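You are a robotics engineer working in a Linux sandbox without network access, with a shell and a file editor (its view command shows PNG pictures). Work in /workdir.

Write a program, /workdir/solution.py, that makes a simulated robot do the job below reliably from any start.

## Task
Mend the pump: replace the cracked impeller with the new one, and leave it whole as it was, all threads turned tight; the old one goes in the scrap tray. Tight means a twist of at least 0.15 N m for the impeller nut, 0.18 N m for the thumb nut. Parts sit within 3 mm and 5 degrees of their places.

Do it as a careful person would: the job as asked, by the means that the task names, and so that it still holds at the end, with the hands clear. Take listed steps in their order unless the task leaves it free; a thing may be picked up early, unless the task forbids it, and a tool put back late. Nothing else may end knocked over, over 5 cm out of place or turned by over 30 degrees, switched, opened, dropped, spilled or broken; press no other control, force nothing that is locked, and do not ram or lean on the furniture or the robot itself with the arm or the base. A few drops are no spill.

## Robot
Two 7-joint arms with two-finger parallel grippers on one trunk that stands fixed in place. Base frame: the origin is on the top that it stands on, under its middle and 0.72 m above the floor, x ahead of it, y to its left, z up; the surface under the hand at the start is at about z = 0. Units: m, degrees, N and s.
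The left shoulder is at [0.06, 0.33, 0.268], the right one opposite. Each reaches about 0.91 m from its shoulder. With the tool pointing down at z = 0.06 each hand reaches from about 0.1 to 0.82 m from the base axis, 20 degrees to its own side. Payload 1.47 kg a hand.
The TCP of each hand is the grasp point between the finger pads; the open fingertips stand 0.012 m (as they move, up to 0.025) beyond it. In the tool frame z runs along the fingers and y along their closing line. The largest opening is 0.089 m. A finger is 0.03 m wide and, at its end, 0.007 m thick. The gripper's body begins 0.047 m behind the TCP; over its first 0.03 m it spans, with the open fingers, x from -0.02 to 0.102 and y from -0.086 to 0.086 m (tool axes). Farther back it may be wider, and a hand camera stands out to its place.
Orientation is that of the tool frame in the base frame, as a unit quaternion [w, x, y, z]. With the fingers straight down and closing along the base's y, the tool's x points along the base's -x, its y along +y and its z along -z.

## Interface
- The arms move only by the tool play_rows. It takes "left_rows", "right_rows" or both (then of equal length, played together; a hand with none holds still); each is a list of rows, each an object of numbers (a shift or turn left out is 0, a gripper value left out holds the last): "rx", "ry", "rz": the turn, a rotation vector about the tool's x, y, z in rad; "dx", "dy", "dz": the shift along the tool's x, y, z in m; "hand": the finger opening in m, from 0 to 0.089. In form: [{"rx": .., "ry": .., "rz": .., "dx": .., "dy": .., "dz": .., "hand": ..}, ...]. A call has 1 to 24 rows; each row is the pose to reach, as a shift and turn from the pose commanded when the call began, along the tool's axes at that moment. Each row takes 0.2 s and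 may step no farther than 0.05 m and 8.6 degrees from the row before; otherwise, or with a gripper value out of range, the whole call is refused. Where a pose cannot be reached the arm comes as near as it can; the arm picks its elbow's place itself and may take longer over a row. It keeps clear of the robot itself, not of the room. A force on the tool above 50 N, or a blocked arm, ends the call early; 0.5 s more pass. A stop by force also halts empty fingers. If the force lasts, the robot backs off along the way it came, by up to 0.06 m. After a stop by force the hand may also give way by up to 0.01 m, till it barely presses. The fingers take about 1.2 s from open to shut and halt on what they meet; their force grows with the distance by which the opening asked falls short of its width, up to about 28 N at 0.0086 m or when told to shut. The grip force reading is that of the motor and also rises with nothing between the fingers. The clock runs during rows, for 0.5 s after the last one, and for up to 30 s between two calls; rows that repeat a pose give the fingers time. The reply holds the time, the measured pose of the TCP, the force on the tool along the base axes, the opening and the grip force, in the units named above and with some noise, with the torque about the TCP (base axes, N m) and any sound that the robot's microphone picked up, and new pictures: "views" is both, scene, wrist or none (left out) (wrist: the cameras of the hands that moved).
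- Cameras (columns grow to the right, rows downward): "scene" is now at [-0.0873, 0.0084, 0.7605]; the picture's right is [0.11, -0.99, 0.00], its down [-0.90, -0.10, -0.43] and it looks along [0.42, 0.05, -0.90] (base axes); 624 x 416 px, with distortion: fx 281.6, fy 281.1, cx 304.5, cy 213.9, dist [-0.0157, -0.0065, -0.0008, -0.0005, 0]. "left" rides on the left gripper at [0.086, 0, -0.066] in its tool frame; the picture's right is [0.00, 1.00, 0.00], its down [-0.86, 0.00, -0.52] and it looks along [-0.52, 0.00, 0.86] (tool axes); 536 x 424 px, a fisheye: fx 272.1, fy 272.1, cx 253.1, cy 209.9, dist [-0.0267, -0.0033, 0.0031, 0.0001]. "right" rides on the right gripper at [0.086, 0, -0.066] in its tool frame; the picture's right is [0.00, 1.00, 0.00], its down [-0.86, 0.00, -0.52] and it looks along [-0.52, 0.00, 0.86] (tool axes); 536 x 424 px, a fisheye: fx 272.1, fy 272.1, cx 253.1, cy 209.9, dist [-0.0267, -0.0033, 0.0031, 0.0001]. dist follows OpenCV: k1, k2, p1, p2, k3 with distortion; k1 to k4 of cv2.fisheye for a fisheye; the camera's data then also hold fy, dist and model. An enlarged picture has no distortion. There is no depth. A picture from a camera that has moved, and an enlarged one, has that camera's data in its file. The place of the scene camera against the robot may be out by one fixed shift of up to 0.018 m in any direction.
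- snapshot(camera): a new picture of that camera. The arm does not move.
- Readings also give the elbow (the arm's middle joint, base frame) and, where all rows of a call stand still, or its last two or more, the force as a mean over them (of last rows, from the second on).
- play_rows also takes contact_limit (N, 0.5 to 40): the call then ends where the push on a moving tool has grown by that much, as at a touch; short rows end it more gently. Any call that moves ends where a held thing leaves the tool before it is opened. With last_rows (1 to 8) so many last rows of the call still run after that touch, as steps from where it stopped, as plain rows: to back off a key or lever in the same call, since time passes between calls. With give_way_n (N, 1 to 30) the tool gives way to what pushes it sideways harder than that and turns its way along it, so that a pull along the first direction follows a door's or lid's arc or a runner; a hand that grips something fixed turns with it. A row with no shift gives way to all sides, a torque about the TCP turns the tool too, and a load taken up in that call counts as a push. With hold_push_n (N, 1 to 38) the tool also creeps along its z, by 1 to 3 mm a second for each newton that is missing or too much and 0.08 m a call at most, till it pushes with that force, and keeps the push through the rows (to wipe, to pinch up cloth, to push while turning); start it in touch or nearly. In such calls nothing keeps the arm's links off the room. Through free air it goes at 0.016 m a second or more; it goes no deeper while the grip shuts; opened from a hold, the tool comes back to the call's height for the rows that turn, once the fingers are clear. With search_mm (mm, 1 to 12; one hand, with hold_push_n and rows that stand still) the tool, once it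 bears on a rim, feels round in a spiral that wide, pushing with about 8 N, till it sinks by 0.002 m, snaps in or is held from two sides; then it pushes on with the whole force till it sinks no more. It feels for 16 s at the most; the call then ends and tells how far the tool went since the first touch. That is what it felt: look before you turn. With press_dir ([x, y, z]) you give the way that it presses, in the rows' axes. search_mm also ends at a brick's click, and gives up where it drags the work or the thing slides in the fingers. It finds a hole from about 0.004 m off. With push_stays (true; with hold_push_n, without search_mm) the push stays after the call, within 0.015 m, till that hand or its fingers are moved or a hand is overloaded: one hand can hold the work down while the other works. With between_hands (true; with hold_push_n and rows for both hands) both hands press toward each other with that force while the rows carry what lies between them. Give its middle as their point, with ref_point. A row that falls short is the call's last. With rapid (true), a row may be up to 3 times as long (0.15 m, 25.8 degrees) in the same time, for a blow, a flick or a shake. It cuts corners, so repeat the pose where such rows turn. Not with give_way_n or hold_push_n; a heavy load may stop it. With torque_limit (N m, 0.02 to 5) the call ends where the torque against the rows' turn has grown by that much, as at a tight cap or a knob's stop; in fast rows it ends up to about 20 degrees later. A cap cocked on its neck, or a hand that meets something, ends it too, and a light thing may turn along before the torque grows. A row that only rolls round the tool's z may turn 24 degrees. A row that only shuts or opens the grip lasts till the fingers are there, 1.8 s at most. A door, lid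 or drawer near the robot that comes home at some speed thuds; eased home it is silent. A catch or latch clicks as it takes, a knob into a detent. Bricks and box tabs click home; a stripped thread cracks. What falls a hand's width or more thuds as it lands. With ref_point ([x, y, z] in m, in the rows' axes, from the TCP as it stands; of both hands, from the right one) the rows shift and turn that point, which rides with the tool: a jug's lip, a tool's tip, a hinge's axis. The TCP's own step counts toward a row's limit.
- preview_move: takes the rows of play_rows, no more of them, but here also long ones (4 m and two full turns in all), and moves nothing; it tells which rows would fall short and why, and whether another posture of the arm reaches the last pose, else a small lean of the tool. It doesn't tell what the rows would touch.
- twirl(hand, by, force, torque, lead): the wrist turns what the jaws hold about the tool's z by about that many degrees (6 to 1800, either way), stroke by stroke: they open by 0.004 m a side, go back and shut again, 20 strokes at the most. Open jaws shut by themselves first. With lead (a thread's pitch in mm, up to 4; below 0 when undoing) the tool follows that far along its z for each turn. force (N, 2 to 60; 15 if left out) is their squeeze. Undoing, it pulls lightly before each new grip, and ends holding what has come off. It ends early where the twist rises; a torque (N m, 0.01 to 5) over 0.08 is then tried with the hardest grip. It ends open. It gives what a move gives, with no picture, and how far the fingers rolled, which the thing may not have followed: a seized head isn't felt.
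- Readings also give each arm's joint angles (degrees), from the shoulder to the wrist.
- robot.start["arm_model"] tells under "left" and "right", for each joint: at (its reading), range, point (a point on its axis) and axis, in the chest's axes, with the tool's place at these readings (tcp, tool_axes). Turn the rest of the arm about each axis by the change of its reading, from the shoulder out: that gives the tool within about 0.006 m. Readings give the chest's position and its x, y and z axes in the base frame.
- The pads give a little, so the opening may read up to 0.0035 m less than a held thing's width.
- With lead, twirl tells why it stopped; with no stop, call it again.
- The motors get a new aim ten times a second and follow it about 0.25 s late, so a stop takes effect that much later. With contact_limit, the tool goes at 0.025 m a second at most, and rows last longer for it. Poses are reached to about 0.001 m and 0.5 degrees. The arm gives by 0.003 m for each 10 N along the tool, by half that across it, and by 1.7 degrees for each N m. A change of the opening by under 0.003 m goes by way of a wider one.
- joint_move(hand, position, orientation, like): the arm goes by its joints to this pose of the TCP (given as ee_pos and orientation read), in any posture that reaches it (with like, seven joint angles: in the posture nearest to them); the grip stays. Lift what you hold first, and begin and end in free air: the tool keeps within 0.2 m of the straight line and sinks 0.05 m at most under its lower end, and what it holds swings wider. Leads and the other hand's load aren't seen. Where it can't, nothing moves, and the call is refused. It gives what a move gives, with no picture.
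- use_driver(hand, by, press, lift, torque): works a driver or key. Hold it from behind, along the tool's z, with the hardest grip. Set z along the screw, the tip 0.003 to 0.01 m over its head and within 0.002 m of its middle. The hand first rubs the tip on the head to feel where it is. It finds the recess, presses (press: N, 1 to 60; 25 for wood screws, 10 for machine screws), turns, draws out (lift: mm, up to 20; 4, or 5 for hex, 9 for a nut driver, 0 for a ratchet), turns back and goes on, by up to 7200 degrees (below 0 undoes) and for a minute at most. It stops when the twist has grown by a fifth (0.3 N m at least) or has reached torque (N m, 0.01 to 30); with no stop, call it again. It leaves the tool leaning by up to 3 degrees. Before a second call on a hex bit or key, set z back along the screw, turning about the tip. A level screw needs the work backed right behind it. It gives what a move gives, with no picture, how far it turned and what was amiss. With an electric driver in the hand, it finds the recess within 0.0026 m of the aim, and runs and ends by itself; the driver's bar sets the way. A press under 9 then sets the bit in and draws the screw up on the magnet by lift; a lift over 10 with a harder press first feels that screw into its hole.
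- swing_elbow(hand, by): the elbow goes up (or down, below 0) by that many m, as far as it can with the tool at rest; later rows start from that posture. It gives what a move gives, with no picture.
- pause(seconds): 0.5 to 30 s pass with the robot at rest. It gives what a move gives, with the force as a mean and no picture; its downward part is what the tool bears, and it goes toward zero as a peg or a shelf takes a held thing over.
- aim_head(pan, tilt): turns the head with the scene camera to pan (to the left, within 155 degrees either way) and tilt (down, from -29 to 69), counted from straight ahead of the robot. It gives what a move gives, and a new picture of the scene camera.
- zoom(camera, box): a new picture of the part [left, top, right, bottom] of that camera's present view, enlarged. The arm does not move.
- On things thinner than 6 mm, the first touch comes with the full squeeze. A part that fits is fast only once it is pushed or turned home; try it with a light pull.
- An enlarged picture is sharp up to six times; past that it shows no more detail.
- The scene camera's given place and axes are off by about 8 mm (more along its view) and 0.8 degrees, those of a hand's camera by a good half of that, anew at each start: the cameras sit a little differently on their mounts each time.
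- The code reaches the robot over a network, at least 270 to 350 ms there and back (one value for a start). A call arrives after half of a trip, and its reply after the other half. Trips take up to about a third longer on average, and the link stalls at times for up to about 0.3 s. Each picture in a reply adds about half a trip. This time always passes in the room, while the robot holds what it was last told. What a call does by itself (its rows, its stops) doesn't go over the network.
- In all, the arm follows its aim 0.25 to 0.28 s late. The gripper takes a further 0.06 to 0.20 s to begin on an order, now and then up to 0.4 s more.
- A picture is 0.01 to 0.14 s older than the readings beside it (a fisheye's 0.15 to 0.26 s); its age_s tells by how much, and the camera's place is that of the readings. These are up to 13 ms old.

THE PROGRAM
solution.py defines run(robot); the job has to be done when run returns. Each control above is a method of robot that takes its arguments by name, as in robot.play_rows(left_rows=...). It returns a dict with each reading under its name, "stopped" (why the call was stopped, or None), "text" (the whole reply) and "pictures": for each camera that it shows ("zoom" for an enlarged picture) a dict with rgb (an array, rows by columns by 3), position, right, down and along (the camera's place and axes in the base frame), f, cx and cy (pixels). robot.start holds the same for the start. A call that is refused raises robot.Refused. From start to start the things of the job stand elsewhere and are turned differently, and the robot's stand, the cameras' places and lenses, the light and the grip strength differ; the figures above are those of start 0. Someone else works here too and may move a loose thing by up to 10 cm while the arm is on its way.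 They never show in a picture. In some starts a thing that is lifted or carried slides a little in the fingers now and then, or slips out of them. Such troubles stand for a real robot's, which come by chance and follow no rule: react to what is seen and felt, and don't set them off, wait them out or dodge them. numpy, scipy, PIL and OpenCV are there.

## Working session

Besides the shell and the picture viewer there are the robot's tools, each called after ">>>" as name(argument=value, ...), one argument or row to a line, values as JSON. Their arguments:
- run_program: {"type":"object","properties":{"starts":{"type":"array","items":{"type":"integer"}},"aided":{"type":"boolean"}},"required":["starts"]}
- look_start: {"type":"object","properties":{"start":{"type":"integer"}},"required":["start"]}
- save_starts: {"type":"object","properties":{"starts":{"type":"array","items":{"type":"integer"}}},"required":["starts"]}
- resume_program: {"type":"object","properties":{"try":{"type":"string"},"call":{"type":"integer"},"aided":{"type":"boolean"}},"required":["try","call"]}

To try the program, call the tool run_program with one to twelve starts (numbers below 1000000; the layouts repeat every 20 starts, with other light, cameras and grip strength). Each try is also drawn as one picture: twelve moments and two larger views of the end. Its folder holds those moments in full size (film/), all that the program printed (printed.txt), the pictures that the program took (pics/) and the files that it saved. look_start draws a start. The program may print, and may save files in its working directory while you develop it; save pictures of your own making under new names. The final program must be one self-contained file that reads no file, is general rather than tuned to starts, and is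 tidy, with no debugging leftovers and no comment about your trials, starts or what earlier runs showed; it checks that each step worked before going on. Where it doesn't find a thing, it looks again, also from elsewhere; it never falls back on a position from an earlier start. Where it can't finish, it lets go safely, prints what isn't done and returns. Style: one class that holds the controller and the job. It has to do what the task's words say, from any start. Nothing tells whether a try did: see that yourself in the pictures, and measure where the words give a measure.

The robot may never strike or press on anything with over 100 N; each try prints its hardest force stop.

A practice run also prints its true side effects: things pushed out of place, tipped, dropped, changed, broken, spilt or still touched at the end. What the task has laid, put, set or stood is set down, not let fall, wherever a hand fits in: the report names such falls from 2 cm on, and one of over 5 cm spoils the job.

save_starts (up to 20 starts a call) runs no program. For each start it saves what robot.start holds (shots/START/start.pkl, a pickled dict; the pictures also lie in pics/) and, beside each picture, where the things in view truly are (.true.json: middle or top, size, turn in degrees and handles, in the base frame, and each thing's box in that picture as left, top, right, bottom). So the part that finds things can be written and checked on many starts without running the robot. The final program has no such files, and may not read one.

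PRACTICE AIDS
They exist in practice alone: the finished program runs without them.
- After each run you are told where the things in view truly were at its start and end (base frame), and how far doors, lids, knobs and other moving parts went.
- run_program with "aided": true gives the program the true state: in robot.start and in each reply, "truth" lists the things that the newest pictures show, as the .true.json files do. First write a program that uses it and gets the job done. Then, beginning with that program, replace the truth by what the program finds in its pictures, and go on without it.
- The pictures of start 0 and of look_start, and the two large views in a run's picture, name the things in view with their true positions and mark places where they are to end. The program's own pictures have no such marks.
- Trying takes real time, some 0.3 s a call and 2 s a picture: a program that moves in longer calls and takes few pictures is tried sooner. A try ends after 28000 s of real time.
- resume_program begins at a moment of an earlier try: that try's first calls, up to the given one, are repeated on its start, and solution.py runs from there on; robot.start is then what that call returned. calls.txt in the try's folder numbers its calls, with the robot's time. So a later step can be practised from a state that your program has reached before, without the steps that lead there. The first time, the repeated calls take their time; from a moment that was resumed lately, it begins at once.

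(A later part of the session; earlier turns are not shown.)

View /workdir/runs/014_start3/film.png

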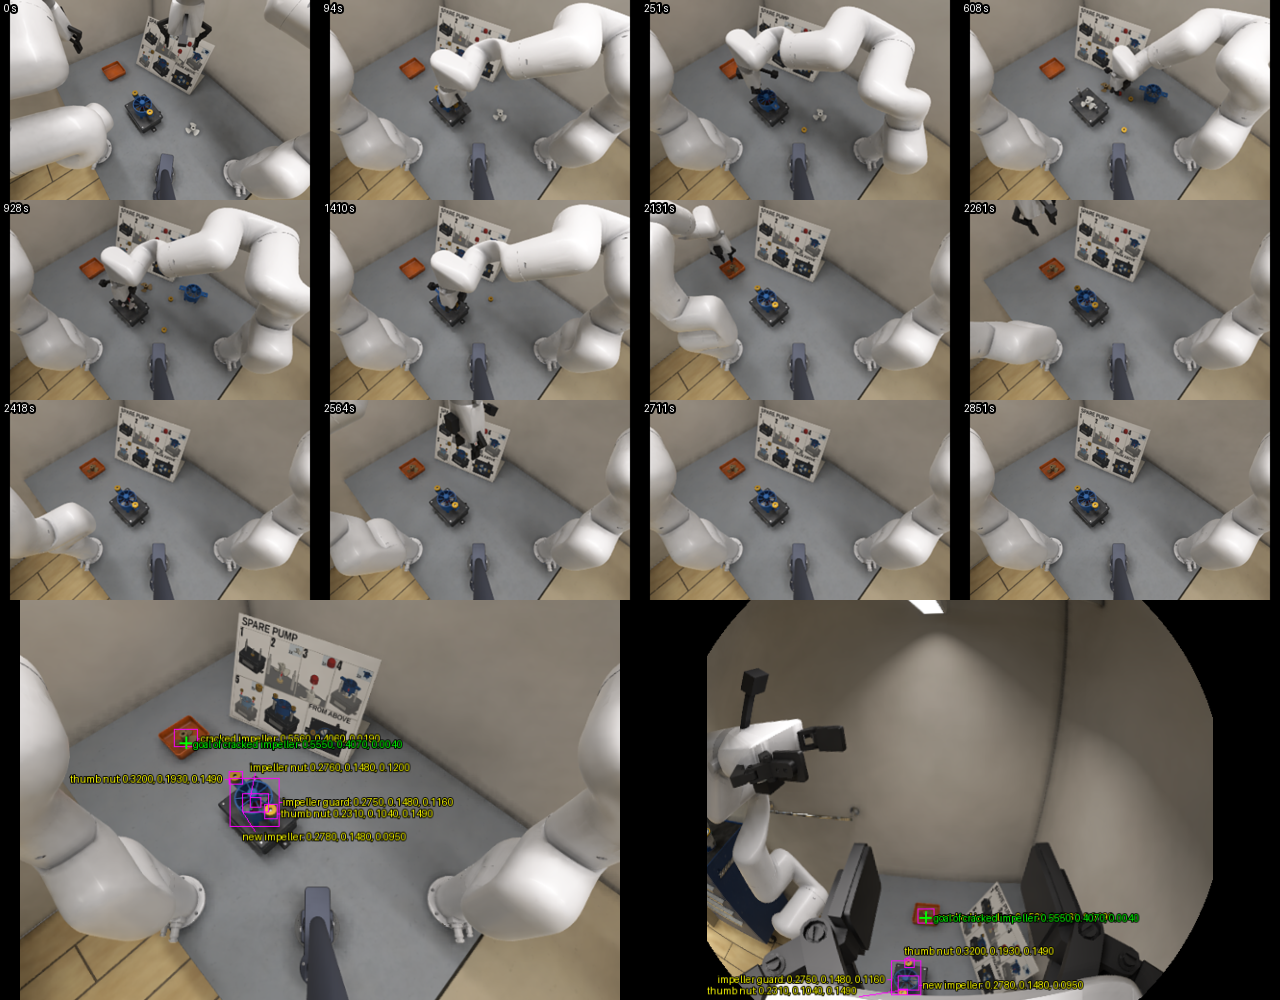

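```bash
cd /workdir && L=runs/014_start3/log.txt; sed -n '1,/STEP take off the far/p' $L | cut -c1-190 | sed -n '1,85p'
```

```text
STEP find the pump call 0
[1] 4 joint_move<raise_arms<head_views   q [48  2  4  5 -2 82  0]  
[2] 8 joint_move<raise_arms<head_views   q [51  1  0  7 -1 81  0]  
[3] 10 head_views<survey<attempt {'pan': -50, 'tilt': 62}   
[4] 12 head_views<survey<attempt {'pan': 50, 'tilt': 62}   
[5] 14 head_views<survey<attempt {'pan': 0, 'tilt': 62}   
Done: find the pump
STEP measure the pump call 5
[6] 18 joint_move<swing_to<use  r [304.  -39.5 419.7] yaw 50 F [0.1, -0.1, 0.1] Tz -0.02 gap 88.8 q [ 49 -16   0 102   0  93   0]  
[7] 19 joint_move<swing_to<travel  r [276.4 139.1 319.5] yaw 45 F [-0.1, 0.8, -0.1] Tz 0.0 gap 88.8 q [62  7  3 92  0 80 20]  
[8] 19 close_picture<trace<calibrate    ['4.25 times; it has an f, cx and cy of its own']
   FIT 0 thumb nut at [233.3 103.6 142.9] d [0.7 8.8 2.9] [45.2  0.   0. ] q 0.78
[9] 19 close_picture<trace<calibrate    ['2.74 times; it has an f, cx and cy of its own']
   FIT 1 thumb nut at [322.7 192.6 143.3] d [2.2 9.3 3.3] [45.2  0.   0. ] q 0.89
[10] 24 joint_move<swing_to<travel  r [277.  147.1 219.6] yaw 135 F [0.0, 0.4, -0.5] Tz -0.01 gap 88.8 q [ 64  10   0 105   0  64 -69]  
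[11] 24 close_picture<trace<calibrate    ['3.51 times; it has an f, cx and cy of its own']
   FIT 2 thumb nut at [231.7 107.2 145.1] d [-0.2  4.8  5.1] [45.2  0.   0. ] q 0.86
[12] 24 close_picture<trace<calibrate    ['3.52 times; it has an f, cx and cy of its own']
   FIT 3 thumb nut at [320.1 195.6 144.9] d [-2.4  3.1  4.9] [45.2  0.   0. ] q 0.94
[13] 27 joint_move<swing_to<travel  r [299.3 170.4 210. ] yaw 90 F [-0.3, -0.1, -0.3] Tz -0.04 gap 88.8 q [ 66  17  -2  98   0  64 -26]  
[14] 27 close_picture<trace<calibrate    ['4.23 times; it has an f, cx and cy of its own']
   FIT 4 thumb nut at [233.7 105.6 144.2] d [1.3 2.7 4.2] [45.2  0.   0. ] q 0.50
[15] 27 close_picture<trace<calibrate    ['3.27 times; it has an f, cx and cy of its own']
   FIT 5 thumb nut at [322.2 194.4 145. ] d [-2.  -0.8  5. ] [45.2  0.   0. ] q 0.87
[16] 31 joint_move<swing_to<travel  r [255.8 124.7 210. ] yaw 0 F [0.2, -0.2, 0.5] Tz 0.03 gap 88.8 q [ 69   5  -3 113   0  60  66]  
[17] 31 close_picture<trace<calibrate    ['3.92 times; it has an f, cx and cy of its own']
   FIT 6 thumb nut at [232.6 101.6 145. ] d [1.3 1.6 5. ] [45.2  0.   0. ] q 0.92
[18] 31 close_picture<trace<calibrate    ['2.19 times; it has an f, cx and cy of its own']
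   FIT 7 thumb nut at [320.9 189.7 145.8] d [-2.4 -1.9  5.8] [45.2  0.   0. ] q 0.89
[19] 34 joint_move<swing_to<travel  r [273.8 146.3 219.5] yaw -45 F [-0.2, -0.1, -0.8] Tz -0.02 gap 88.8 q [ 65  10   0 105   0  64 110]  
[20] 34 close_picture<trace<calibrate    ['3.50 times; it has an f, cx and cy of its own']
   FIT 8 thumb nut at [230.4 101.1 145.1] d [2.6 0.6 5.1] [45.2  0.   0. ] q 0.96
[21] 34 close_picture<trace<calibrate    ['3.50 times; it has an f, cx and cy of its own']
   FIT 9 thumb nut at [318.8 189.5 144.9] d [-1.  -3.5  4.9] [45.2  0.   0. ] q 0.98
[22] 38 joint_move<swing_to<travel  r [274.7 148.  420.8] yaw 66 F [0.9, 0.2, -0.3] Tz -0.02 gap 88.8 q [62 13  4 68 -1 98  0]  
[23] 38 hand_view<views_from_above<calibrate    ['taken']
[24] 42 joint_move<swing_to<travel  r [275.2 148.1 420.1] yaw -174 F [0.4, 0.2, 0.7] Tz 0.01 gap 88.8 q [  60   13    6   68   -1   98 -119]  
[25] 42 hand_view<views_from_above<calibrate    ['taken']
[26] 49 joint_move<swing_to<travel  r [274.9 148.9 420.1] yaw -54 F [0.2, 0.9, 0.2] Tz 0.04 gap 88.8 q [ 68  13  -3  67   0  98 119]  
[27] 49 hand_view<views_from_above<calibrate    ['taken']
Done: measure the pump
STEP find the new impeller call 27
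[28] 51 move<visit<attempt {'rows': '1 g0.07 [ 0.  0.  0. -0.]'} r [274.9 148.9 420.1] yaw -55 F [-0.7, -0.9, -0.2] Tz 0.02 gap 69.9  
[29] 54 joint_move<swing_to<travel  r [ 232.7 -107.9  103.9] yaw 52 F [0.5, -0.9, -0.8] Tz 0.01 gap 69.9 q [ 51 -25   0 164   0  41   0]  
[30] 54 close_picture<trace<locate    ['2.21 times; it has an f, cx and cy of its own']
   FIT 10 impeller at [ 242.  -115.4    0.3] d [ 9.4 -7.5  0.3] [-5.2  0.   0. ] q 0.78
[31] 56 joint_move<swing_to<travel  r [ 241.9 -115.8  104. ] yaw 50 F [-1.0, 0.1, -0.2] Tz -0.03 gap 69.9 q [ 50 -25   0 164   0  41   0]  
[32] 56 close_picture<trace<locate    ['2.19 times; it has an f, cx and cy of its own']
   FIT 11 impeller at [ 242.1 -115.6    0.2] d [ 0.2 -0.1  0.2] [-5.  0.  0.] q 0.73
Done: find the new impeller
STEP take off the near thumb nut call 32
[33] 59 joint_move<swing_to<travel  r [230.1 104.1 219.8] yaw 68 F [-0.3, 0.3, 0.4] Tz 0.0 gap 69.9 q [ 65   0   3 118   0  61   0]  
[34] 60 move<take_off<remove {'rows': '1 g0.07 [ 0.  0.  0. -0.]'} r [230.4 103.7 219.8] yaw 68 F [-0.3, 0.0, 0.1] Tz 0.0 gap 69.9  
[35] 60 close_picture<trace<locate    ['5.42 times; it has an f, cx and cy of its own']
   FIT 12 thumb nut at [230.7 104.5 141.2] d [0.2 0.5 1.2] [44.8  0.   0. ] q 0.89
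[36] 60 turn_range<unscrew<take_off {'rows': '17 gNone [   0.    0.   53. -160.]'}   ['every row is in reach']
[37] 60 turn_range<unscrew<take_off {'rows': '17 gNone [  0.   0.  53. 160.]'}   ['every row is in reach']
[38] 63 feel<unscrew<take_off  r [230.5 103.7 219.8] yaw 68 F [0.0, 0.4, -0.2] Tz -0.02 gap 69.9  
[39] 65 move<unscrew<take_off {'rows': '7 gNone [   0.    0.    0. -150.]'} r [230.5 103.7 219.5] yaw -81 F [0.0, -0.1, -0.1] Tz 0.02 gap 69.9  
[40] 67 move<grasp<unscrew {'rows': '1 g0.043 [ 0.  0.  0. -0.]'} r [230.5 103.5 219.8] yaw -81 F [0.0, 0.2, 0.0] Tz 0.0 gap 42.8  
[41] 68 move<centre<grasp {'rows': '2 gNone [ 0.  0. 28.  0.]'} r [229.6 102.7 191.6] yaw -81 F [-0.9, 0.6, 0.0] Tz 0.0 gap 42.8  
[42] 69 move<centre<grasp {'rows': '1 gNone [-0.8 -0.7  0.   0. ]'} r [229.5 104.1 193.1] yaw -81 F [0.3, 0.4, -0.4] Tz 0.0 gap 42.8  
[43] 70 move<centre<grasp {'rows': '1 gNone [ 0.1 -0.7  0.   0. ]'} r [230.8 105.2 192.6] yaw -81 F [0.5, 0.1, 0.2] Tz 0.04 gap 42.8  
[44] 71 move<centre<grasp {'rows': '1 gNone [0.8 0.3 0.  0. ]'} r [230.6 104.  191.5] yaw -81 F [-0.5, 0.0, 0.1] Tz -0.02 gap 42.8  
[45] 74 move<lift<lower {'contact_limit': 5, 'rows': '9 gNone [ 0.  0. 25.  0.]'} r [231.5 103.1 165.6] yaw -81 F [0.4, -0.2, 0.0] Tz 0.0 gap 42.8  
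[46] 75 move<centre<grasp {'rows': '1 gNone [-0.1  1.1  0.   0. ]'} r [230.3 103.4 166.4] yaw -81 F [0.8, -0.5, 0.0] Tz 0.0 gap 42.8  
[47] 77 move<grasp<unscrew {'rows': '1 g0 [ 0.  0.  0. -0.]'} r [231.2 103.4 166.2] yaw -81 F [2.4, 0.2, 0.0] Tz -0.01 gap 27.6  
[48] 81 move<unscrew<take_off {'rows': '15 g0 [  0.   0.  -1. 300.]'} r [230.8 103.8 167.4] yaw -141 F [0.5, 1.5, -1.3] Tz -0.01 gap 27.6  
[49] 82 move<lift<on_thread {'rows': '1 gNone [ 0.  0. -2.  0.]'} r [230.8 103.8 167.4] yaw -141 F [1.4, 3.1, -6.3] Tz 0.01 gap 27.6  
[50] 83 feel<on_thread<unscrew  r [230.8 103.8 167.4] yaw -141 F [0.8, 2.4, -4.8] Tz 0.04 gap 27.6  
[51] 84 move<lift<on_thread {'rows': '1 gNone [0. 0. 2. 0.]'} r [230.8 103.8 167.4] yaw -141 F [0.2, 1.4, -1.2] Tz 0.02 gap 27.6  
[52] 88 move<unscrew<take_off {'rows': '15 g0.039 [   0.    0.    0. -300.]'} r [230.6 104.1 168.9] yaw -82 F [-0.2, -0.7, 0.2] Tz -0.01 gap 38.3  
[53] 93 move<unscrew<take_off {'rows': '15 g0 [  0.   0.  -1. 300.]'} r [231.4 104.2 170.4] yaw -141 F [0.0, -1.3, 2.6] Tz -0.05 gap 27.5  
[54] 94 move<lift<on_thread {'rows': '1 gNone [ 0.  0. -2.  0.]'} r [231.4 104.2 170.4] yaw -141 F [2.6, 2.0, -2.0] Tz 0.05 gap 27.5  
[55] 95 feel<on_thread<unscrew  r [231.4 104.2 170.4] yaw -141 F [3.4, 1.9, -1.2] Tz 0.05 gap 27.5  
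[56] 96 move<lift<on_thread {'rows': '1 gNone [ 0.  0. -2.  0.]'} r [231.4 104.2 170.4] yaw -141 F [2.3, 2.2, -6.0] Tz 0.01 gap 27.5  
[57] 98 feel<on_thread<unscrew  r [231.4 104.2 170.4] yaw -141 F [1.8, 3.0, -5.9] Tz 0.03 gap 27.5  
[58] 99 move<lift<on_thread {'rows': '1 gNone [0. 0. 4. 0.]'} r [231.4 104.2 170.4] yaw -141 F [0.8, -0.9, 1.9] Tz 0.03 gap 27.5  
[59] 103 move<unscrew<take_off {'rows': '15 g0.039 [   0.    0.    0. -300.]'} r [229.5 104.4 169.1] yaw -81 F [0.1, -0.4, -0.5] Tz 0.01 gap 38.4  
[60] 108 move<unscrew<take_off {'rows': '15 g0 [  0.   0.  -1. 300.]'} r [231.7 104.3 170.2] yaw -141 F [3.5, 3.0, -1.1] Tz -0.01 gap 27.9  
[61] 108 move<lift<on_thread {'rows': '1 gNone [ 0.  0. -2.  0.]'} r [231.7 104.3 170.2] yaw -141 F [3.9, 1.7, -1.4] Tz 0.01 gap 27.9  
[62] 110 feel<on_thread<unscrew  r [231.7 104.3 170.2] yaw -141 F [2.9, 1.0, 0.2] Tz 0.01 gap 27.9  
[63] 111 move<lift<on_thread {'rows': '1 gNone [ 0.  0. -2.  0.]'} r [231.7 104.3 170.2] yaw -141 F [4.6, 4.9, -7.2] Tz -0.02 gap 27.9  
[64] 112 feel<on_thread<unscrew  r [231.7 104.3 170.2] yaw -141 F [4.2, 4.5, -7.1] Tz -0.02 gap 27.9  
[65] 114 move<lift<on_thread {'rows': '1 gNone [0. 0. 4. 0.]'} r [231.7 104.3 170.2] yaw -141 F [1.8, -0.3, 0.1] Tz 0.05 gap 27.9  
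```

```bash
cd /workdir && cat > lg.sh <<'EOF'
# usage: lg.sh run from to
awk -v a=$2 -v b=$3 '/^\[[0-9]+\]/{n=substr($1,2)+0} n>=a && n<=b' runs/$1/log.txt | grep -v -E "close_picture|hand_view<" | sed -E "s/'rows': //; s/[{}']//g; s/ +/ /g; s/\[ /[/g; s/ \]/]/g; s/gNone //; s/joint_move<swing_to/JM/; s/move<//; s/contact_limit/CL/; s/torque_limit/TL/; s/, /,/g" | cut -c1-${4:-170}
EOF
bash lg.sh 014_start3 85 104; echo ...; bash lg.sh 014_start3 171 191;  echo ...; bash lg.sh 014_start3 258 372
```

```text
[85] 162 lift<on_thread 1 [0. 0. -2. 0.] r [231.1 104. 174.5] yaw -141 F [1.7,-2.0,-0.1] Tz 0.0 gap 27.6 
[86] 164 feel<on_thread<unscrew r [231.1 104. 174.5] yaw -141 F [2.0,-0.2,-0.9] Tz -0.02 gap 27.6 
[87] 165 lift<on_thread 1 [0. 0. -2. 0.] r [231.1 104. 174.5] yaw -141 F [4.9,2.5,-7.1] Tz -0.04 gap 27.6 
[88] 166 feel<on_thread<unscrew r [231.1 104. 174.5] yaw -141 F [4.9,2.8,-7.7] Tz 0.01 gap 27.6 
[89] 167 lift<on_thread 1 [0. 0. 4. 0.] r [231.1 104. 174.5] yaw -141 F [4.2,0.3,0.1] Tz -0.04 gap 27.6 
[90] 172 unscrew<take_off 15 g0.039 [0. 0. 0. -300.] r [230.6 104.2 173.8] yaw -81 F [-0.7,-0.1,0.4] Tz 0.01 gap 38.3 
[91] 176 unscrew<take_off 15 g0 [0. 0. -1. 300.] r [231.2 104.3 174.4] yaw -141 F [1.4,-0.3,-0.1] Tz -0.01 gap 27.7 
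[92] 177 lift<on_thread 1 [0. 0. -2. 0.] r [231.1 104.3 176.4] yaw -142 F [3.0,0.3,-0.2] Tz 0.01 gap 27.7 
[93] 178 feel<on_thread<unscrew r [230.6 104.3 176.4] yaw -142 F [2.6,-0.7,-0.2] Tz 0.01 gap 27.7 
[94] 179 lift<on_thread 1 [0. 0. -2. 0.] r [230.7 103.9 178.] yaw -142 F [1.9,0.5,-1.2] Tz -0.01 gap 27.7 
[95] 181 feel<on_thread<unscrew r [230.7 104. 178.3] yaw -142 F [1.1,-0.7,-1.3] Tz 0.01 gap 27.7 
[96] 182 lift<on_thread 1 [0. 0. 4. 0.] r [231.2 104.3 174.3] yaw -142 F [0.5,0.2,0.2] Tz 0.01 gap 27.7 
[97] 184 lift<take 6 [0. 0. -30. 0.] r [230.2 103.8 204.9] yaw -142 F [-0.1,-0.1,-0.8] Tz 0.02 gap 27.7 
[98] 185 lift<back_off 1 [0. 0. -10. 0.] r [231. 103.4 215.3] yaw -142 F [-0.3,-0.4,-0.7] Tz -0.01 gap 27.7 
[99] 191 JM<travel r [159.6 -30.1 156.7] yaw -18 F [-0.8,0.6,-0.9] Tz 0.0 gap 27.7 q [68 -25 3 153 1 51 88] 
[100] 192 JM<travel r [160.1 -30. 87.2] yaw -18 F [1.2,0.0,-0.9] Tz -0.01 gap 27.7 q [67 -15 4 158 2 36 88] 
[101] 197 lift<lower CL: 4,20 [0. 0. 66. 0.] r [160.5 -29.4 26.7] yaw -18 F [-0.5,0.8,-0.1] Tz 0.02 gap 27.7 stopped in row 20 (right hand): the force on the tool changed
[102] 198 check_hold<lift r [160.4 -29.3 26.7] yaw -18 F [1.0,-0.2,1.1] Tz -0.01 gap 27.7 
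[103] 200 lift<set_down 1 [0. 0. -0.5 0.] r [160.5 -29.4 26.7] yaw -18 F [-0.4,-0.3,0.1] Tz 0.02 gap 27.7 
[104] 202 lift<set_down 4 g0.043 [0. 0. -60. 0.] r [160.4 -29.2 85.2] yaw -18 F [0.4,-0.9,0.3] Tz 0.02 gap 43.1 
...
 FIT 15 thumb nut at [339.5 -70.7 0.8] d [-0.5 -0.7 0.8] [-125.9 0. 0.] q 0.90
Done: take off the far thumb nut
STEP take off the guard call 171
[172] 343 JM<travel r [339.8 -69.6 156.7] yaw 43 F [0.0,-0.1,0.2] Tz -0.01 gap 43.1 q [41 -11 1 141 0 49 0] 
[173] 345 JM<travel r [275.2 147.7 219.9] yaw 45 F [-0.5,0.2,-0.8] Tz 0.02 gap 43.1 q [62 10 3 105 0 64 21] 
[174] 348 take_off<remove 1 g0.07 [0. 0. 0. -0.] r [275.6 148.5 220.1] yaw 45 F [0.1,0.3,0.0] Tz 0.04 gap 69.9 
 FIT 16 guard at [275. 148.4 73.4] d [-0.2 -0. 0.4] [44.9 0. 0.] q 0.58
[176] 350 grasp<take_off 1 g0.039 [0. 0. 0. -0.] r [275.7 148.4 220.] yaw 45 F [0.1,0.3,-1.1] Tz 0.0 gap 39.2 
[177] 351 centre<grasp 2 [0. 0. 28. 0.] r [275.7 148.5 191.4] yaw 45 F [-0.1,-0.8,0.2] Tz 0.01 gap 39.2 
[178] 354 lift<lower CL: 5,9 [0. 0. 25. 0.] r [274.7 148. 165.6] yaw 45 F [0.2,0.4,-0.3] Tz 0.02 gap 39.2 
[179] 355 grasp<take_off 1 g0 [0. 0. 0. -0.] r [274.8 148. 165.7] yaw 45 F [0.0,-1.0,0.5] Tz 0.02 gap 24.5 
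[180] 356 lift<take_off CL: 14,3 [0. 0. -10. 0.] r [274.3 147.2 176.7] yaw 45 F [-0.4,0.4,-0.8] Tz 0.01 gap 24.5 
[181] 358 lift<take_off CL: 14,3 [0. 0. -10. 0.] r [274.3 149.2 187.] yaw 45 F [-0.9,-0.3,-0.8] Tz 0.02 gap 24.5 
[182] 359 lift<take_off CL: 14,3 [0. 0. -10. 0.] r [274.6 149. 197.6] yaw 45 F [-0.1,0.3,-0.2] Tz -0.04 gap 24.5 
[183] 361 lift<take 6 [0. 0. -30. 0.] r [275. 148.5 226.7] yaw 45 F [0.2,0.7,-1.9] Tz -0.02 gap 24.5 
[184] 363 lift<back_off 4 [0. 0. -60. 0.] r [273.7 147.7 287.1] yaw 45 F [0.4,-1.1,-0.1] Tz 0.03 gap 24.5 
[185] 366 JM<travel r [359.8 -190.3 163.6] yaw 70 F [0.1,-1.2,-0.7] Tz 0.0 gap 24.5 q [24 -22 0 150 0 52 -45] 
[186] 367 JM<travel r [360. -190.2 154.] yaw 70 F [-0.7,0.3,-1.7] Tz -0.02 gap 24.5 q [24 -21 0 151 0 50 -45] 
[187] 372 lift<lower CL: 4,20 [0. 0. 66. 0.] r [359.5 -189.5 93.2] yaw 70 F [-0.5,0.7,0.0] Tz 0.03 gap 24.5 stopped in row 20 (right hand): the force on the tool changed 
[188] 373 check_hold<lift r [359.6 -189.6 93.2] yaw 70 F [0.1,1.5,0.0] Tz 0.01 gap 24.5 
[189] 374 lift<set_down 1 [0. 0. -0.5 0.] r [359.8 -189.4 93.6] yaw 70 F [-0.9,0.8,-1.3] Tz 0.0 gap 24.5 
[190] 376 lift<set_down 4 g0.039 [0. 0. -60. 0.] r [360.6 -191.3 156.] yaw 70 F [-0.1,1.1,0.2] Tz 0.01 gap 39.0 
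 FIT 17 guard at [359.5 -188.3 -0.2] d [-0.5 1.7 -0.2] [69.9 0. 0.] q 0.74
Done: take off the guard
STEP take off the impeller nut call 191
...
[258] 517 back_off<attempt 1 g0.045 [0. 0. 0. -0.] r [378.1 -12.4 91.2] yaw 90 F [0.5,-0.4,-0.4] Tz 0.02 gap 45.5 
[259] 519 JM<travel r [355.9 53.5 189.2] yaw 74 F [0.0,-0.3,0.4] Tz 0.03 gap 45.2 q [50 5 1 117 0 57 -21] 
[260] 521 JM<travel r [275.4 148.4 219.9] yaw 45 F [-0.2,0.5,-0.2] Tz 0.02 gap 45.4 q [59 10 6 104 -1 64 22] 
[261] 522 take_off<remove 1 g0.07 [0. 0. 0. -0.] r [275.2 148.4 219.9] yaw 45 F [-0.2,-0.7,0.7] Tz -0.01 gap 70.5 
 FIT 20 impeller at [275. 148. 79.7] d [-0.1 -0.4 -0.3] [104.7 0. 0.] q 0.71
[263] 524 grasp<take_off 1 g0.038 [0. 0. 0. -0.] r [275.2 148.4 219.8] yaw 45 F [0.0,0.1,-0.4] Tz 0.02 gap 38.6 
[264] 526 centre<grasp 4 [0. 0. 71. 0.] r [273.7 149.2 149.5] yaw 45 F [-0.7,0.5,0.0] Tz 0.02 gap 38.6 
[265] 527 centre<grasp 1 [0.3 1.1 0. 0.] r [275.8 148.9 149.3] yaw 45 F [-0.2,0.1,0.4] Tz 0.0 gap 38.6 
[266] 528 centre<grasp 1 [-0.6 -0.1 0. 0.] r [274.6 148.1 150.5] yaw 45 F [-0.7,0.2,0.5] Tz 0.02 gap 38.6 
[267] 531 lift<lower CL: 5,9 [0. 0. 25. 0.] r [274.5 147.2 124.5] yaw 45 F [-0.5,0.9,0.3] Tz 0.0 gap 38.6 
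[268] 532 centre<grasp 1 [0.2 -1. 0. 0.] r [274. 149.1 124.4] yaw 45 F [-0.3,-1.0,0.4] Tz 0.01 gap 38.6 
[269] 533 centre<grasp 1 [0.2 0.9 0. 0.] r [275.4 148.1 124.2] yaw 45 F [0.2,0.1,-1.0] Tz -0.02 gap 38.6 
[270] 535 grasp<take_off 1 g0 [0. 0. 0. -0.] r [275.2 148.2 124.2] yaw 45 F [-0.3,-1.0,-0.7] Tz -0.02 gap 22.1 
[271] 536 lift<take_off CL: 14,3 [0. 0. -10. 0.] r [275.6 147.9 135.3] yaw 45 F [-0.6,-0.6,-0.6] Tz 0.01 gap 22.1 
[272] 538 lift<take_off CL: 14,3 [0. 0. -10. 0.] r [276.2 147.8 145.2] yaw 45 F [-0.4,-0.5,0.0] Tz 0.03 gap 22.1 
[273] 539 lift<take_off CL: 14,3 [0. 0. -10. 0.] r [275.4 148.3 154.8] yaw 45 F [-0.3,0.9,1.2] Tz 0.04 gap 22.1 
[274] 541 lift<take 6 [0. 0. -30. 0.] r [276.9 148.9 184.4] yaw 45 F [0.9,0.2,-0.9] Tz -0.01 gap 22.1 
[275] 542 lift<back_off 3 [0. 0. -50. 0.] r [274.4 149.4 234.3] yaw 45 F [-0.4,-0.6,0.1] Tz -0.01 gap 22.1 
[276] 545 JM<travel r [420. 69.6 203.6] yaw 93 F [-0.2,-0.3,-0.3] Tz 0.01 gap 22.1 q [45 14 2 103 0 62 -44] 
[277] 546 JM<travel r [420.4 70.3 104.2] yaw 93 F [-0.1,-0.1,0.5] Tz 0.01 gap 22.1 q [45 21 2 110 -1 48 -44] 
[278] 551 lift<lower CL: 4,20 [0. 0. 66. 0.] r [419.6 69.4 44.3] yaw 93 F [0.2,-0.7,1.1] Tz 0.02 gap 22.1 stopped in row 20 (right hand): the force on the tool changed by
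[279] 553 check_hold<lift r [419.8 69.5 44.3] yaw 93 F [-0.7,0.0,0.7] Tz 0.01 gap 22.1 
[280] 554 lift<set_down 1 [0. 0. -0.5 0.] r [419.8 69.5 44.3] yaw 93 F [-0.2,0.2,0.1] Tz 0.0 gap 22.1 
[281] 556 lift<set_down 4 g0.038 [0. 0. -60. 0.] r [420.3 69.9 106.6] yaw 93 F [0.0,0.2,0.1] Tz -0.01 gap 37.7 
 FIT 21 impeller at [419.6 70. 0.2] d [-0.4 0. 0.2] [152.2 0. 0.] q 0.79
Done: take off the cracked impeller
STEP fit the new impeller call 282
[283] 558 back_off<attempt 1 g0.045 [0. 0. 0. -0.] r [420.4 70.1 106.4] yaw 93 F [-0.6,-0.4,-0.8] Tz 0.02 gap 45.7 
[284] 559 visit<pick_up 1 g0.07 [0. 0. 0. -0.] r [420.4 70.1 106.3] yaw 93 F [0.1,0.4,-1.2] Tz -0.01 gap 70.2 
[285] 562 JM<travel r [241.7 -115.9 103.5] yaw 110 F [-0.1,-0.6,0.3] Tz 0.01 gap 70.2 q [49 -26 0 164 0 41 -60] 
 FIT 22 impeller at [242.2 -114.8 1.1] d [0.1 1. 1.1] [-4.9 0. 0.] q 0.77
[287] 564 grasp<pick_up 1 g0.038 [0. 0. 0. -0.] r [241.9 -115.6 103.5] yaw 110 F [-0.4,0.1,0.5] Tz 0.03 gap 37.7 
[288] 565 centre<grasp 2 [0.2 0.4 35. 0.] r [242.2 -115.2 69.3] yaw 110 F [-0.3,-0.8,0.0] Tz 0.03 gap 37.7 
[289] 568 lift<lower CL: 5,9 [0. 0. 25. 0.] r [244. -116.4 43.5] yaw 110 F [0.2,0.0,-0.3] Tz 0.01 gap 37.7 
[290] 569 centre<grasp 1 [1. -0.8 0. 0.] r [241.6 -115.2 43.8] yaw 110 F [-0.1,-0.1,-0.3] Tz -0.01 gap 37.7 
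[291] 570 centre<grasp 1 [-0.3 0.5 0. 0.] r [241.7 -115.3 43.8] yaw 110 F [-0.4,0.5,-0.4] Tz -0.02 gap 37.7 
[292] 571 centre<grasp 1 [-0.3 0.4 0. 0.] r [242.7 -115.4 44.8] yaw 110 F [0.6,-0.1,0.2] Tz 0.02 gap 37.7 
[293] 573 grasp<pick_up 1 g0 [0. 0. 0. -0.] r [242.6 -115.4 44.7] yaw 110 F [0.3,0.5,0.5] Tz 0.02 gap 22.3 
[294] 575 lift<take 6 [0. 0. -30. 0.] r [242.9 -115.8 74.1] yaw 110 F [0.2,0.4,-0.7] Tz 0.01 gap 22.3 
[295] 576 JM<travel r [242.1 -115.4 143.7] yaw 110 F [0.0,-0.1,0.2] Tz -0.01 gap 22.3 q [48 -32 0 160 0 51 -60] 
[296] 579 JM<travel r [274.7 148.4 223.6] yaw 100 F [0.0,-0.7,-0.8] Tz 0.01 gap 22.3 q [61 10 4 104 0 64 -33] 
 FIT 23 impeller at [274. 149.5 180.8] d [-0.7 1.1 1.2] [-21.1 0. 0.] q 0.48
[298] 580 line_up<slide_on 1 [0. 0. 0. 5.9] r [275.1 148. 223.6] yaw 105 F [0.4,1.0,-0.6] Tz -0.01 gap 22.3 
[299] 582 centre<slide_on 3 [0.1 0.5 56. 0.] r [274.8 148.2 169.3] yaw 105 F [0.2,-0.2,-0.1] Tz -0.02 gap 22.3 
[300] 583 centre<slide_on 1 [0.2 0.6 0. 0.] r [275. 149. 168.] yaw 105 F [0.5,0.0,-0.4] Tz -0.03 gap 22.3 
[301] 584 feel<slide_on<install r [275. 149. 168.3] yaw 105 F [0.2,-0.1,-0.6] Tz -0.03 gap 22.3 
[302] 589 lift<lower CL: 8,17 [0. 0. 49. 0.] r [276.2 148.8 124.8] yaw 105 F [-1.2,-0.4,0.2] Tz 0.0 gap 22.3 stopped in row 17 (right hand): the force on the tool changed
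[303] 590 check_hold<lift r [276.2 148.9 124.8] yaw 105 F [-1.9,-0.8,1.1] Tz -0.01 gap 22.3 
[304] 591 lift<slide_on 1 [0. 0. -1. 0.] r [276.1 149.1 126.1] yaw 105 F [0.0,-1.0,0.3] Tz 0.0 gap 22.3 
[305] 593 slide_on<install 1 g0.038 [0. 0. 0. -0.] r [276.1 149.2 126.2] yaw 105 F [0.7,0.3,0.0] Tz 0.03 gap 37.7 
[306] 594 back_off<install 1 g0.045 [0. 0. 0. -0.] r [276.1 149.1 126.1] yaw 105 F [0.4,-0.4,-0.7] Tz 0.03 gap 45.6 
[307] 596 lift<back_off 5 [0. 0. -90. 0.] r [276.4 148.7 216.6] yaw 105 F [0.4,-0.3,-0.7] Tz -0.03 gap 45.6 
 FIT 24 impeller at [274.8 148.9 81.4] d [-0.4 0.5 1.4] [104.8 0. 0.] q 0.71
Done: fit the new impeller
STEP fit the impeller nut call 308
[309] 598 visit<pick_up 1 g0.07 [0. 0. 0. -0.] r [276.2 148.9 216.2] yaw 105 F [0.1,-1.0,0.3] Tz 0.0 gap 70.2 
[310] 600 JM<travel r [355.1 52.3 188.3] yaw 66 F [-0.2,-0.3,-0.6] Tz 0.02 gap 70.2 q [56 4 -4 118 0 57 -14] 
[311] 601 JM<travel r [378.5 -10.7 88.] yaw 45 F [0.4,-0.1,-0.2] Tz -0.01 gap 70.2 q [46 8 -1 131 0 39 0] 
 FIT 25 cap nut at [378.1 -8.6 1.1] d [-0.3 1.4 1.1] [-81. 0. 0.] q 0.76
[313] 603 grasp<pick_up 1 g0.04 [0. 0. 0. -0.] r [378.4 -9.8 87.8] yaw 45 F [0.3,0.2,-0.2] Tz 0.01 gap 39.8 
[314] 604 centre<grasp 2 [0.1 -1.2 35. 0.] r [378.5 -10. 52.4] yaw 45 F [-0.5,-0.3,-0.1] Tz 0.01 gap 39.8 
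[315] 606 centre<grasp 1 [0. -0.9 0. 0.] r [376.4 -9.2 53.4] yaw 45 F [-0.9,-0.2,0.4] Tz 0.0 gap 39.8 
[316] 607 centre<grasp 1 [0.7 0.6 0. 0.] r [377.3 -8. 53.5] yaw 45 F [-0.2,0.7,-0.7] Tz 0.05 gap 39.8 
[317] 608 centre<grasp 1 [-0.4 0.7 0. 0.] r [378.1 -9.3 52.2] yaw 45 F [0.2,0.2,0.2] Tz 0.0 gap 39.8 
[318] 610 lift<lower CL: 5,9 [0. 0. 25. 0.] r [378.3 -8.8 28.7] yaw 45 F [-0.4,-0.2,-0.4] Tz -0.02 gap 39.8 
[319] 611 centre<grasp 1 [-0.4 -0.5 0. 0.] r [378.2 -8.9 28.8] yaw 45 F [0.2,-0.9,0.2] Tz 0.01 gap 39.8 
[320] 613 grasp<pick_up 1 g0 [0. 0. 0. -0.] r [378.1 -8.8 28.] yaw 45 F [0.5,0.1,0.5] Tz -0.01 gap 24.8 
[321] 615 lift<take 6 [0. 0. -30. 0.] r [376.9 -8.8 57.3] yaw 45 F [-0.1,0.9,-0.1] Tz 0.01 gap 24.8 
[322] 617 JM<travel r [378. -8.8 188.5] yaw 45 F [0.1,-0.2,-1.0] Tz -0.02 gap 24.8 q [45 -1 0 124 0 55 0] 
[323] 619 JM<travel r [276.2 147.5 209.9] yaw 66 F [0.5,0.4,0.0] Tz -0.05 gap 24.8 q [64 11 1 106 0 62 0] 
[324] 619 turn_range<screw_on<install 17 [0. 0. 72. -160.] [every row is in reach]
[325] 619 turn_range<screw_on<install 17 [0. 0. 72. 160.] [every row is in reach]
[326] 623 screw_on<install 7 [0. 0. 0. 150.] r [275.8 148.4 209.9] yaw -144 F [0.7,0.4,0.2] Tz -0.02 gap 24.8 
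 FIT 26 cap nut at [274.9 148.3 182.9] d [-0.9 -0.1 1.] [89.7 0. 0.] q 0.68
[328] 625 centre<screw_on 3 [0.4 -0.5 56. 0.] r [274.6 147.7 153.2] yaw -144 F [-0.4,0.6,0.1] Tz 0.03 gap 24.8 
[329] 626 feel<screw_on<install r [274.1 147.6 152.8] yaw -144 F [0.7,-0.5,0.8] Tz 0.01 gap 24.8 
[330] 628 lift<lower CL: 4,5 [0. 0. 13. 0.] r [275.6 147.6 147.5] yaw -144 F [0.7,0.9,0.0] Tz -0.01 gap 24.8 stopped in row 5 (right hand): the force on the tool changed 
[331] 629 check_hold<lift r [275.7 147.6 147.6] yaw -144 F [-0.5,0.5,0.5] Tz 0.0 gap 24.8 
[332] 630 lift<screw_on 1 [0. 0. 1. 0.] r [275.8 147.9 147.4] yaw -144 F [0.8,2.0,0.5] Tz -0.02 gap 24.8 
[333] 634 screw_on<install TL: 0.1,14 [0. 0. 0.8 -300.] r [276. 148.3 146.3] yaw -84 F [-1.3,2.3,-0.3] Tz 0.0 gap 24.8 
[334] 635 lift<on_thread 1 [0. 0. -2. 0.] r [276.1 147.5 148.] yaw -84 F [-0.3,0.9,0.7] Tz 0.0 gap 24.8 
[335] 636 feel<on_thread<screw_on r [276. 147.5 148.1] yaw -84 F [-0.3,0.0,-0.3] Tz -0.02 gap 24.8 
[336] 638 lift<on_thread 1 [0. 0. -2. 0.] r [275.7 147. 149.7] yaw -84 F [0.0,-0.5,0.6] Tz -0.03 gap 24.8 
[337] 639 feel<on_thread<screw_on r [275.7 147. 149.6] yaw -84 F [0.9,-0.3,-0.6] Tz 0.0 gap 24.8 
[338] 640 lift<on_thread 1 [0. 0. 4. 0.] r [275.8 148.2 147.4] yaw -84 F [-0.9,1.1,2.6] Tz 0.0 gap 24.8 
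[339] 641 lift<screw_on 1 [0. 0. -5. 0.] r [275.6 146.3 150.9] yaw -84 F [-0.1,0.2,-0.5] Tz 0.01 gap 24.8 
[340] 645 screw_on<install 14 [0. 0. 0. 300.] r [275.9 147.9 150.3] yaw -144 F [-0.1,-0.3,0.5] Tz 0.02 gap 24.8 
[341] 647 lift<lower CL: 4,4 [0. 0. 9.7 0.] r [276.2 148.7 143.9] yaw -144 F [0.9,3.1,-0.1] Tz -0.02 gap 24.8 stopped in row 4 (right hand): the force on the tool changed
[342] 648 check_hold<lift r [276.2 148.7 143.9] yaw -144 F [2.3,4.7,-1.7] Tz -0.02 gap 24.8 
[343] 649 lift<screw_on 1 [0. 0. 1. 0.] r [276.1 148.7 143.9] yaw -144 F [-0.1,4.9,-0.2] Tz -0.01 gap 24.8 
[344] 653 screw_on<install TL: 0.1,14 [0. 0. 0.8 -300.] r [275.5 149.1 142.8] yaw -84 F [1.6,5.1,0.9] Tz 0.0 gap 24.8 
[345] 654 lift<on_thread 1 [0. 0. -2. 0.] r [275.5 149.1 142.8] yaw -84 F [2.8,7.1,-3.1] Tz 0.02 gap 24.8 
[346] 656 feel<on_thread<screw_on r [275.5 149.1 142.8] yaw -84 F [3.2,8.7,-3.1] Tz 0.03 gap 24.8 
[347] 657 lift<on_thread 1 [0. 0. 2. 0.] r [275.5 149.1 142.8] yaw -84 F [2.5,5.9,0.3] Tz 0.01 gap 24.8 
[348] 659 screw_on<install 2 g0.036000000000000004 [-0.6 -0.1 0. 0.] r [274.5 147.8 141.3] yaw -84 F [-0.6,-0.5,-1.1] Tz -0.03 gap 35.8 
[349] 662 screw_on<install 14 [0. 0. 0. 300.] r [275.3 148.6 142.2] yaw -144 F [-0.4,-0.6,-0.7] Tz -0.01 gap 35.8 
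[350] 667 screw_on<install TL: 0.08,15 g0.02 [0. 0. 0.8 -300.] r [275.8 148.5 141.2] yaw -84 F [0.0,0.4,0.5] Tz 0.0 gap 24.7 
[351] 668 screw_on<install 1 g0.036000000000000004 [0. 0. 0. -0.] r [275.8 148.5 141.1] yaw -84 F [0.0,0.2,-0.3] Tz 0.0 gap 36.4 
[352] 672 screw_on<install 14 [0. 0. 0. 300.] r [275.9 148.3 141.3] yaw -144 F [-0.5,0.3,-0.6] Tz -0.01 gap 36.4 
[353] 676 screw_on<install TL: 0.08,15 g0.02 [0. 0. 0.8 -300.] r [275.6 148.1 140.6] yaw -84 F [-0.8,1.0,-0.2] Tz -0.05 gap 24.7 
[354] 677 screw_on<install 1 g0.036000000000000004 [0. 0. 0. -0.] r [275.7 148. 140.5] yaw -84 F [-0.6,-0.5,0.4] Tz 0.01 gap 36.5 
[355] 681 screw_on<install 14 [0. 0. 0. 300.] r [274.4 147.2 141.] yaw -144 F [-0.9,1.0,0.5] Tz 0.03 gap 36.5 
[356] 685 screw_on<install TL: 0.08,15 g0.02 [0. 0. 0.8 -300.] r [275.8 147. 140.] yaw -84 F [2.5,-1.9,0.1] Tz 0.02 gap 24.9 
[357] 687 screw_on<install 1 g0.036000000000000004 [0. 0. 0. -0.] r [274.9 148. 140.1] yaw -84 F [-0.2,-0.5,1.5] Tz -0.02 gap 36.6 
[358] 690 screw_on<install 14 [0. 0. 0. 300.] r [275.2 148.1 140.] yaw -144 F [-0.6,0.0,-0.4] Tz 0.01 gap 36.6 
[359] 695 screw_on<install TL: 0.08,15 g0.02 [0. 0. 0.8 -300.] r [275.6 148.2 139.2] yaw -84 F [-0.7,-1.0,3.2] Tz -0.05 gap 24.8 
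[360] 696 screw_on<install 1 g0.036000000000000004 [0. 0. 0. -0.] r [275.8 148.3 138.7] yaw -84 F [0.3,-0.1,-0.1] Tz -0.01 gap 36.2 
[361] 700 screw_on<install 14 [0. 0. 0. 300.] r [274.8 148.1 139.3] yaw -144 F [-0.5,0.7,0.0] Tz 0.02 gap 36.2 
[362] 704 screw_on<install TL: 0.08,15 g0.02 [0. 0. 0.7 -300.] r [275.8 147.5 138.4] yaw -85 F [-0.4,-2.9,3.6] Tz 0.03 gap 24.9 
[363] 706 screw_on<install 1 g0.036000000000000004 [0. 0. 0. -0.] r [275.5 148.2 138.3] yaw -84 F [-0.6,-0.4,-0.1] Tz 0.03 gap 36.3 
[364] 709 screw_on<install 14 [0. 0. 0. 300.] r [276.5 148.6 136.8] yaw -144 F [0.5,-1.2,0.7] Tz -0.01 gap 36.3 
[365] 714 screw_on<install TL: 0.08,15 g0.02 [0. 0. 0. -300.] r [275.8 149.2 136.] yaw -84 F [2.4,4.9,-4.2] Tz 0.0 gap 24.9 
[366] 716 screw_on<install 1 g0.036000000000000004 [0. 0. 0. -0.] r [275.8 149.2 136.1] yaw -85 F [0.3,-0.1,0.2] Tz -0.01 gap 36.6 
[367] 719 screw_on<install 14 [0. 0. 0. 300.] r [275.8 147.9 138.6] yaw -144 F [0.3,1.2,0.8] Tz -0.03 gap 36.6 
[368] 722 screw_on<install TL: 0.08,15 g0.02 [0. 0. 0. -300.] r [274.8 148.9 138.7] yaw 154 F [-0.6,0.6,-0.2] Tz 0.01 gap 24.1 stopped in row 6 (right hand): the torque g
[369] 723 tighten<screw_on 1 g0.036000000000000004 [0. 0. 0. -0.] r [275. 148.7 138.5] yaw 154 F [0.0,-0.1,0.4] Tz -0.02 gap 35.6 
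[370] 725 JM<tighten r [275.2 148. 138.1] yaw 111 F [0.4,0.3,0.4] Tz 0.02 gap 35.6 q [67 16 -1 111 0 52 -45] 
[371] 726 feel<tighten<screw_on r [275.3 148. 138.3] yaw 111 F [1.1,-0.7,0.0] Tz -0.01 gap 35.6 
[372] 728 feel<tighten<screw_on r [275.3 148. 138.3] yaw 111 F [0.4,0.5,0.6] Tz -0.02 gap 35.6 
```

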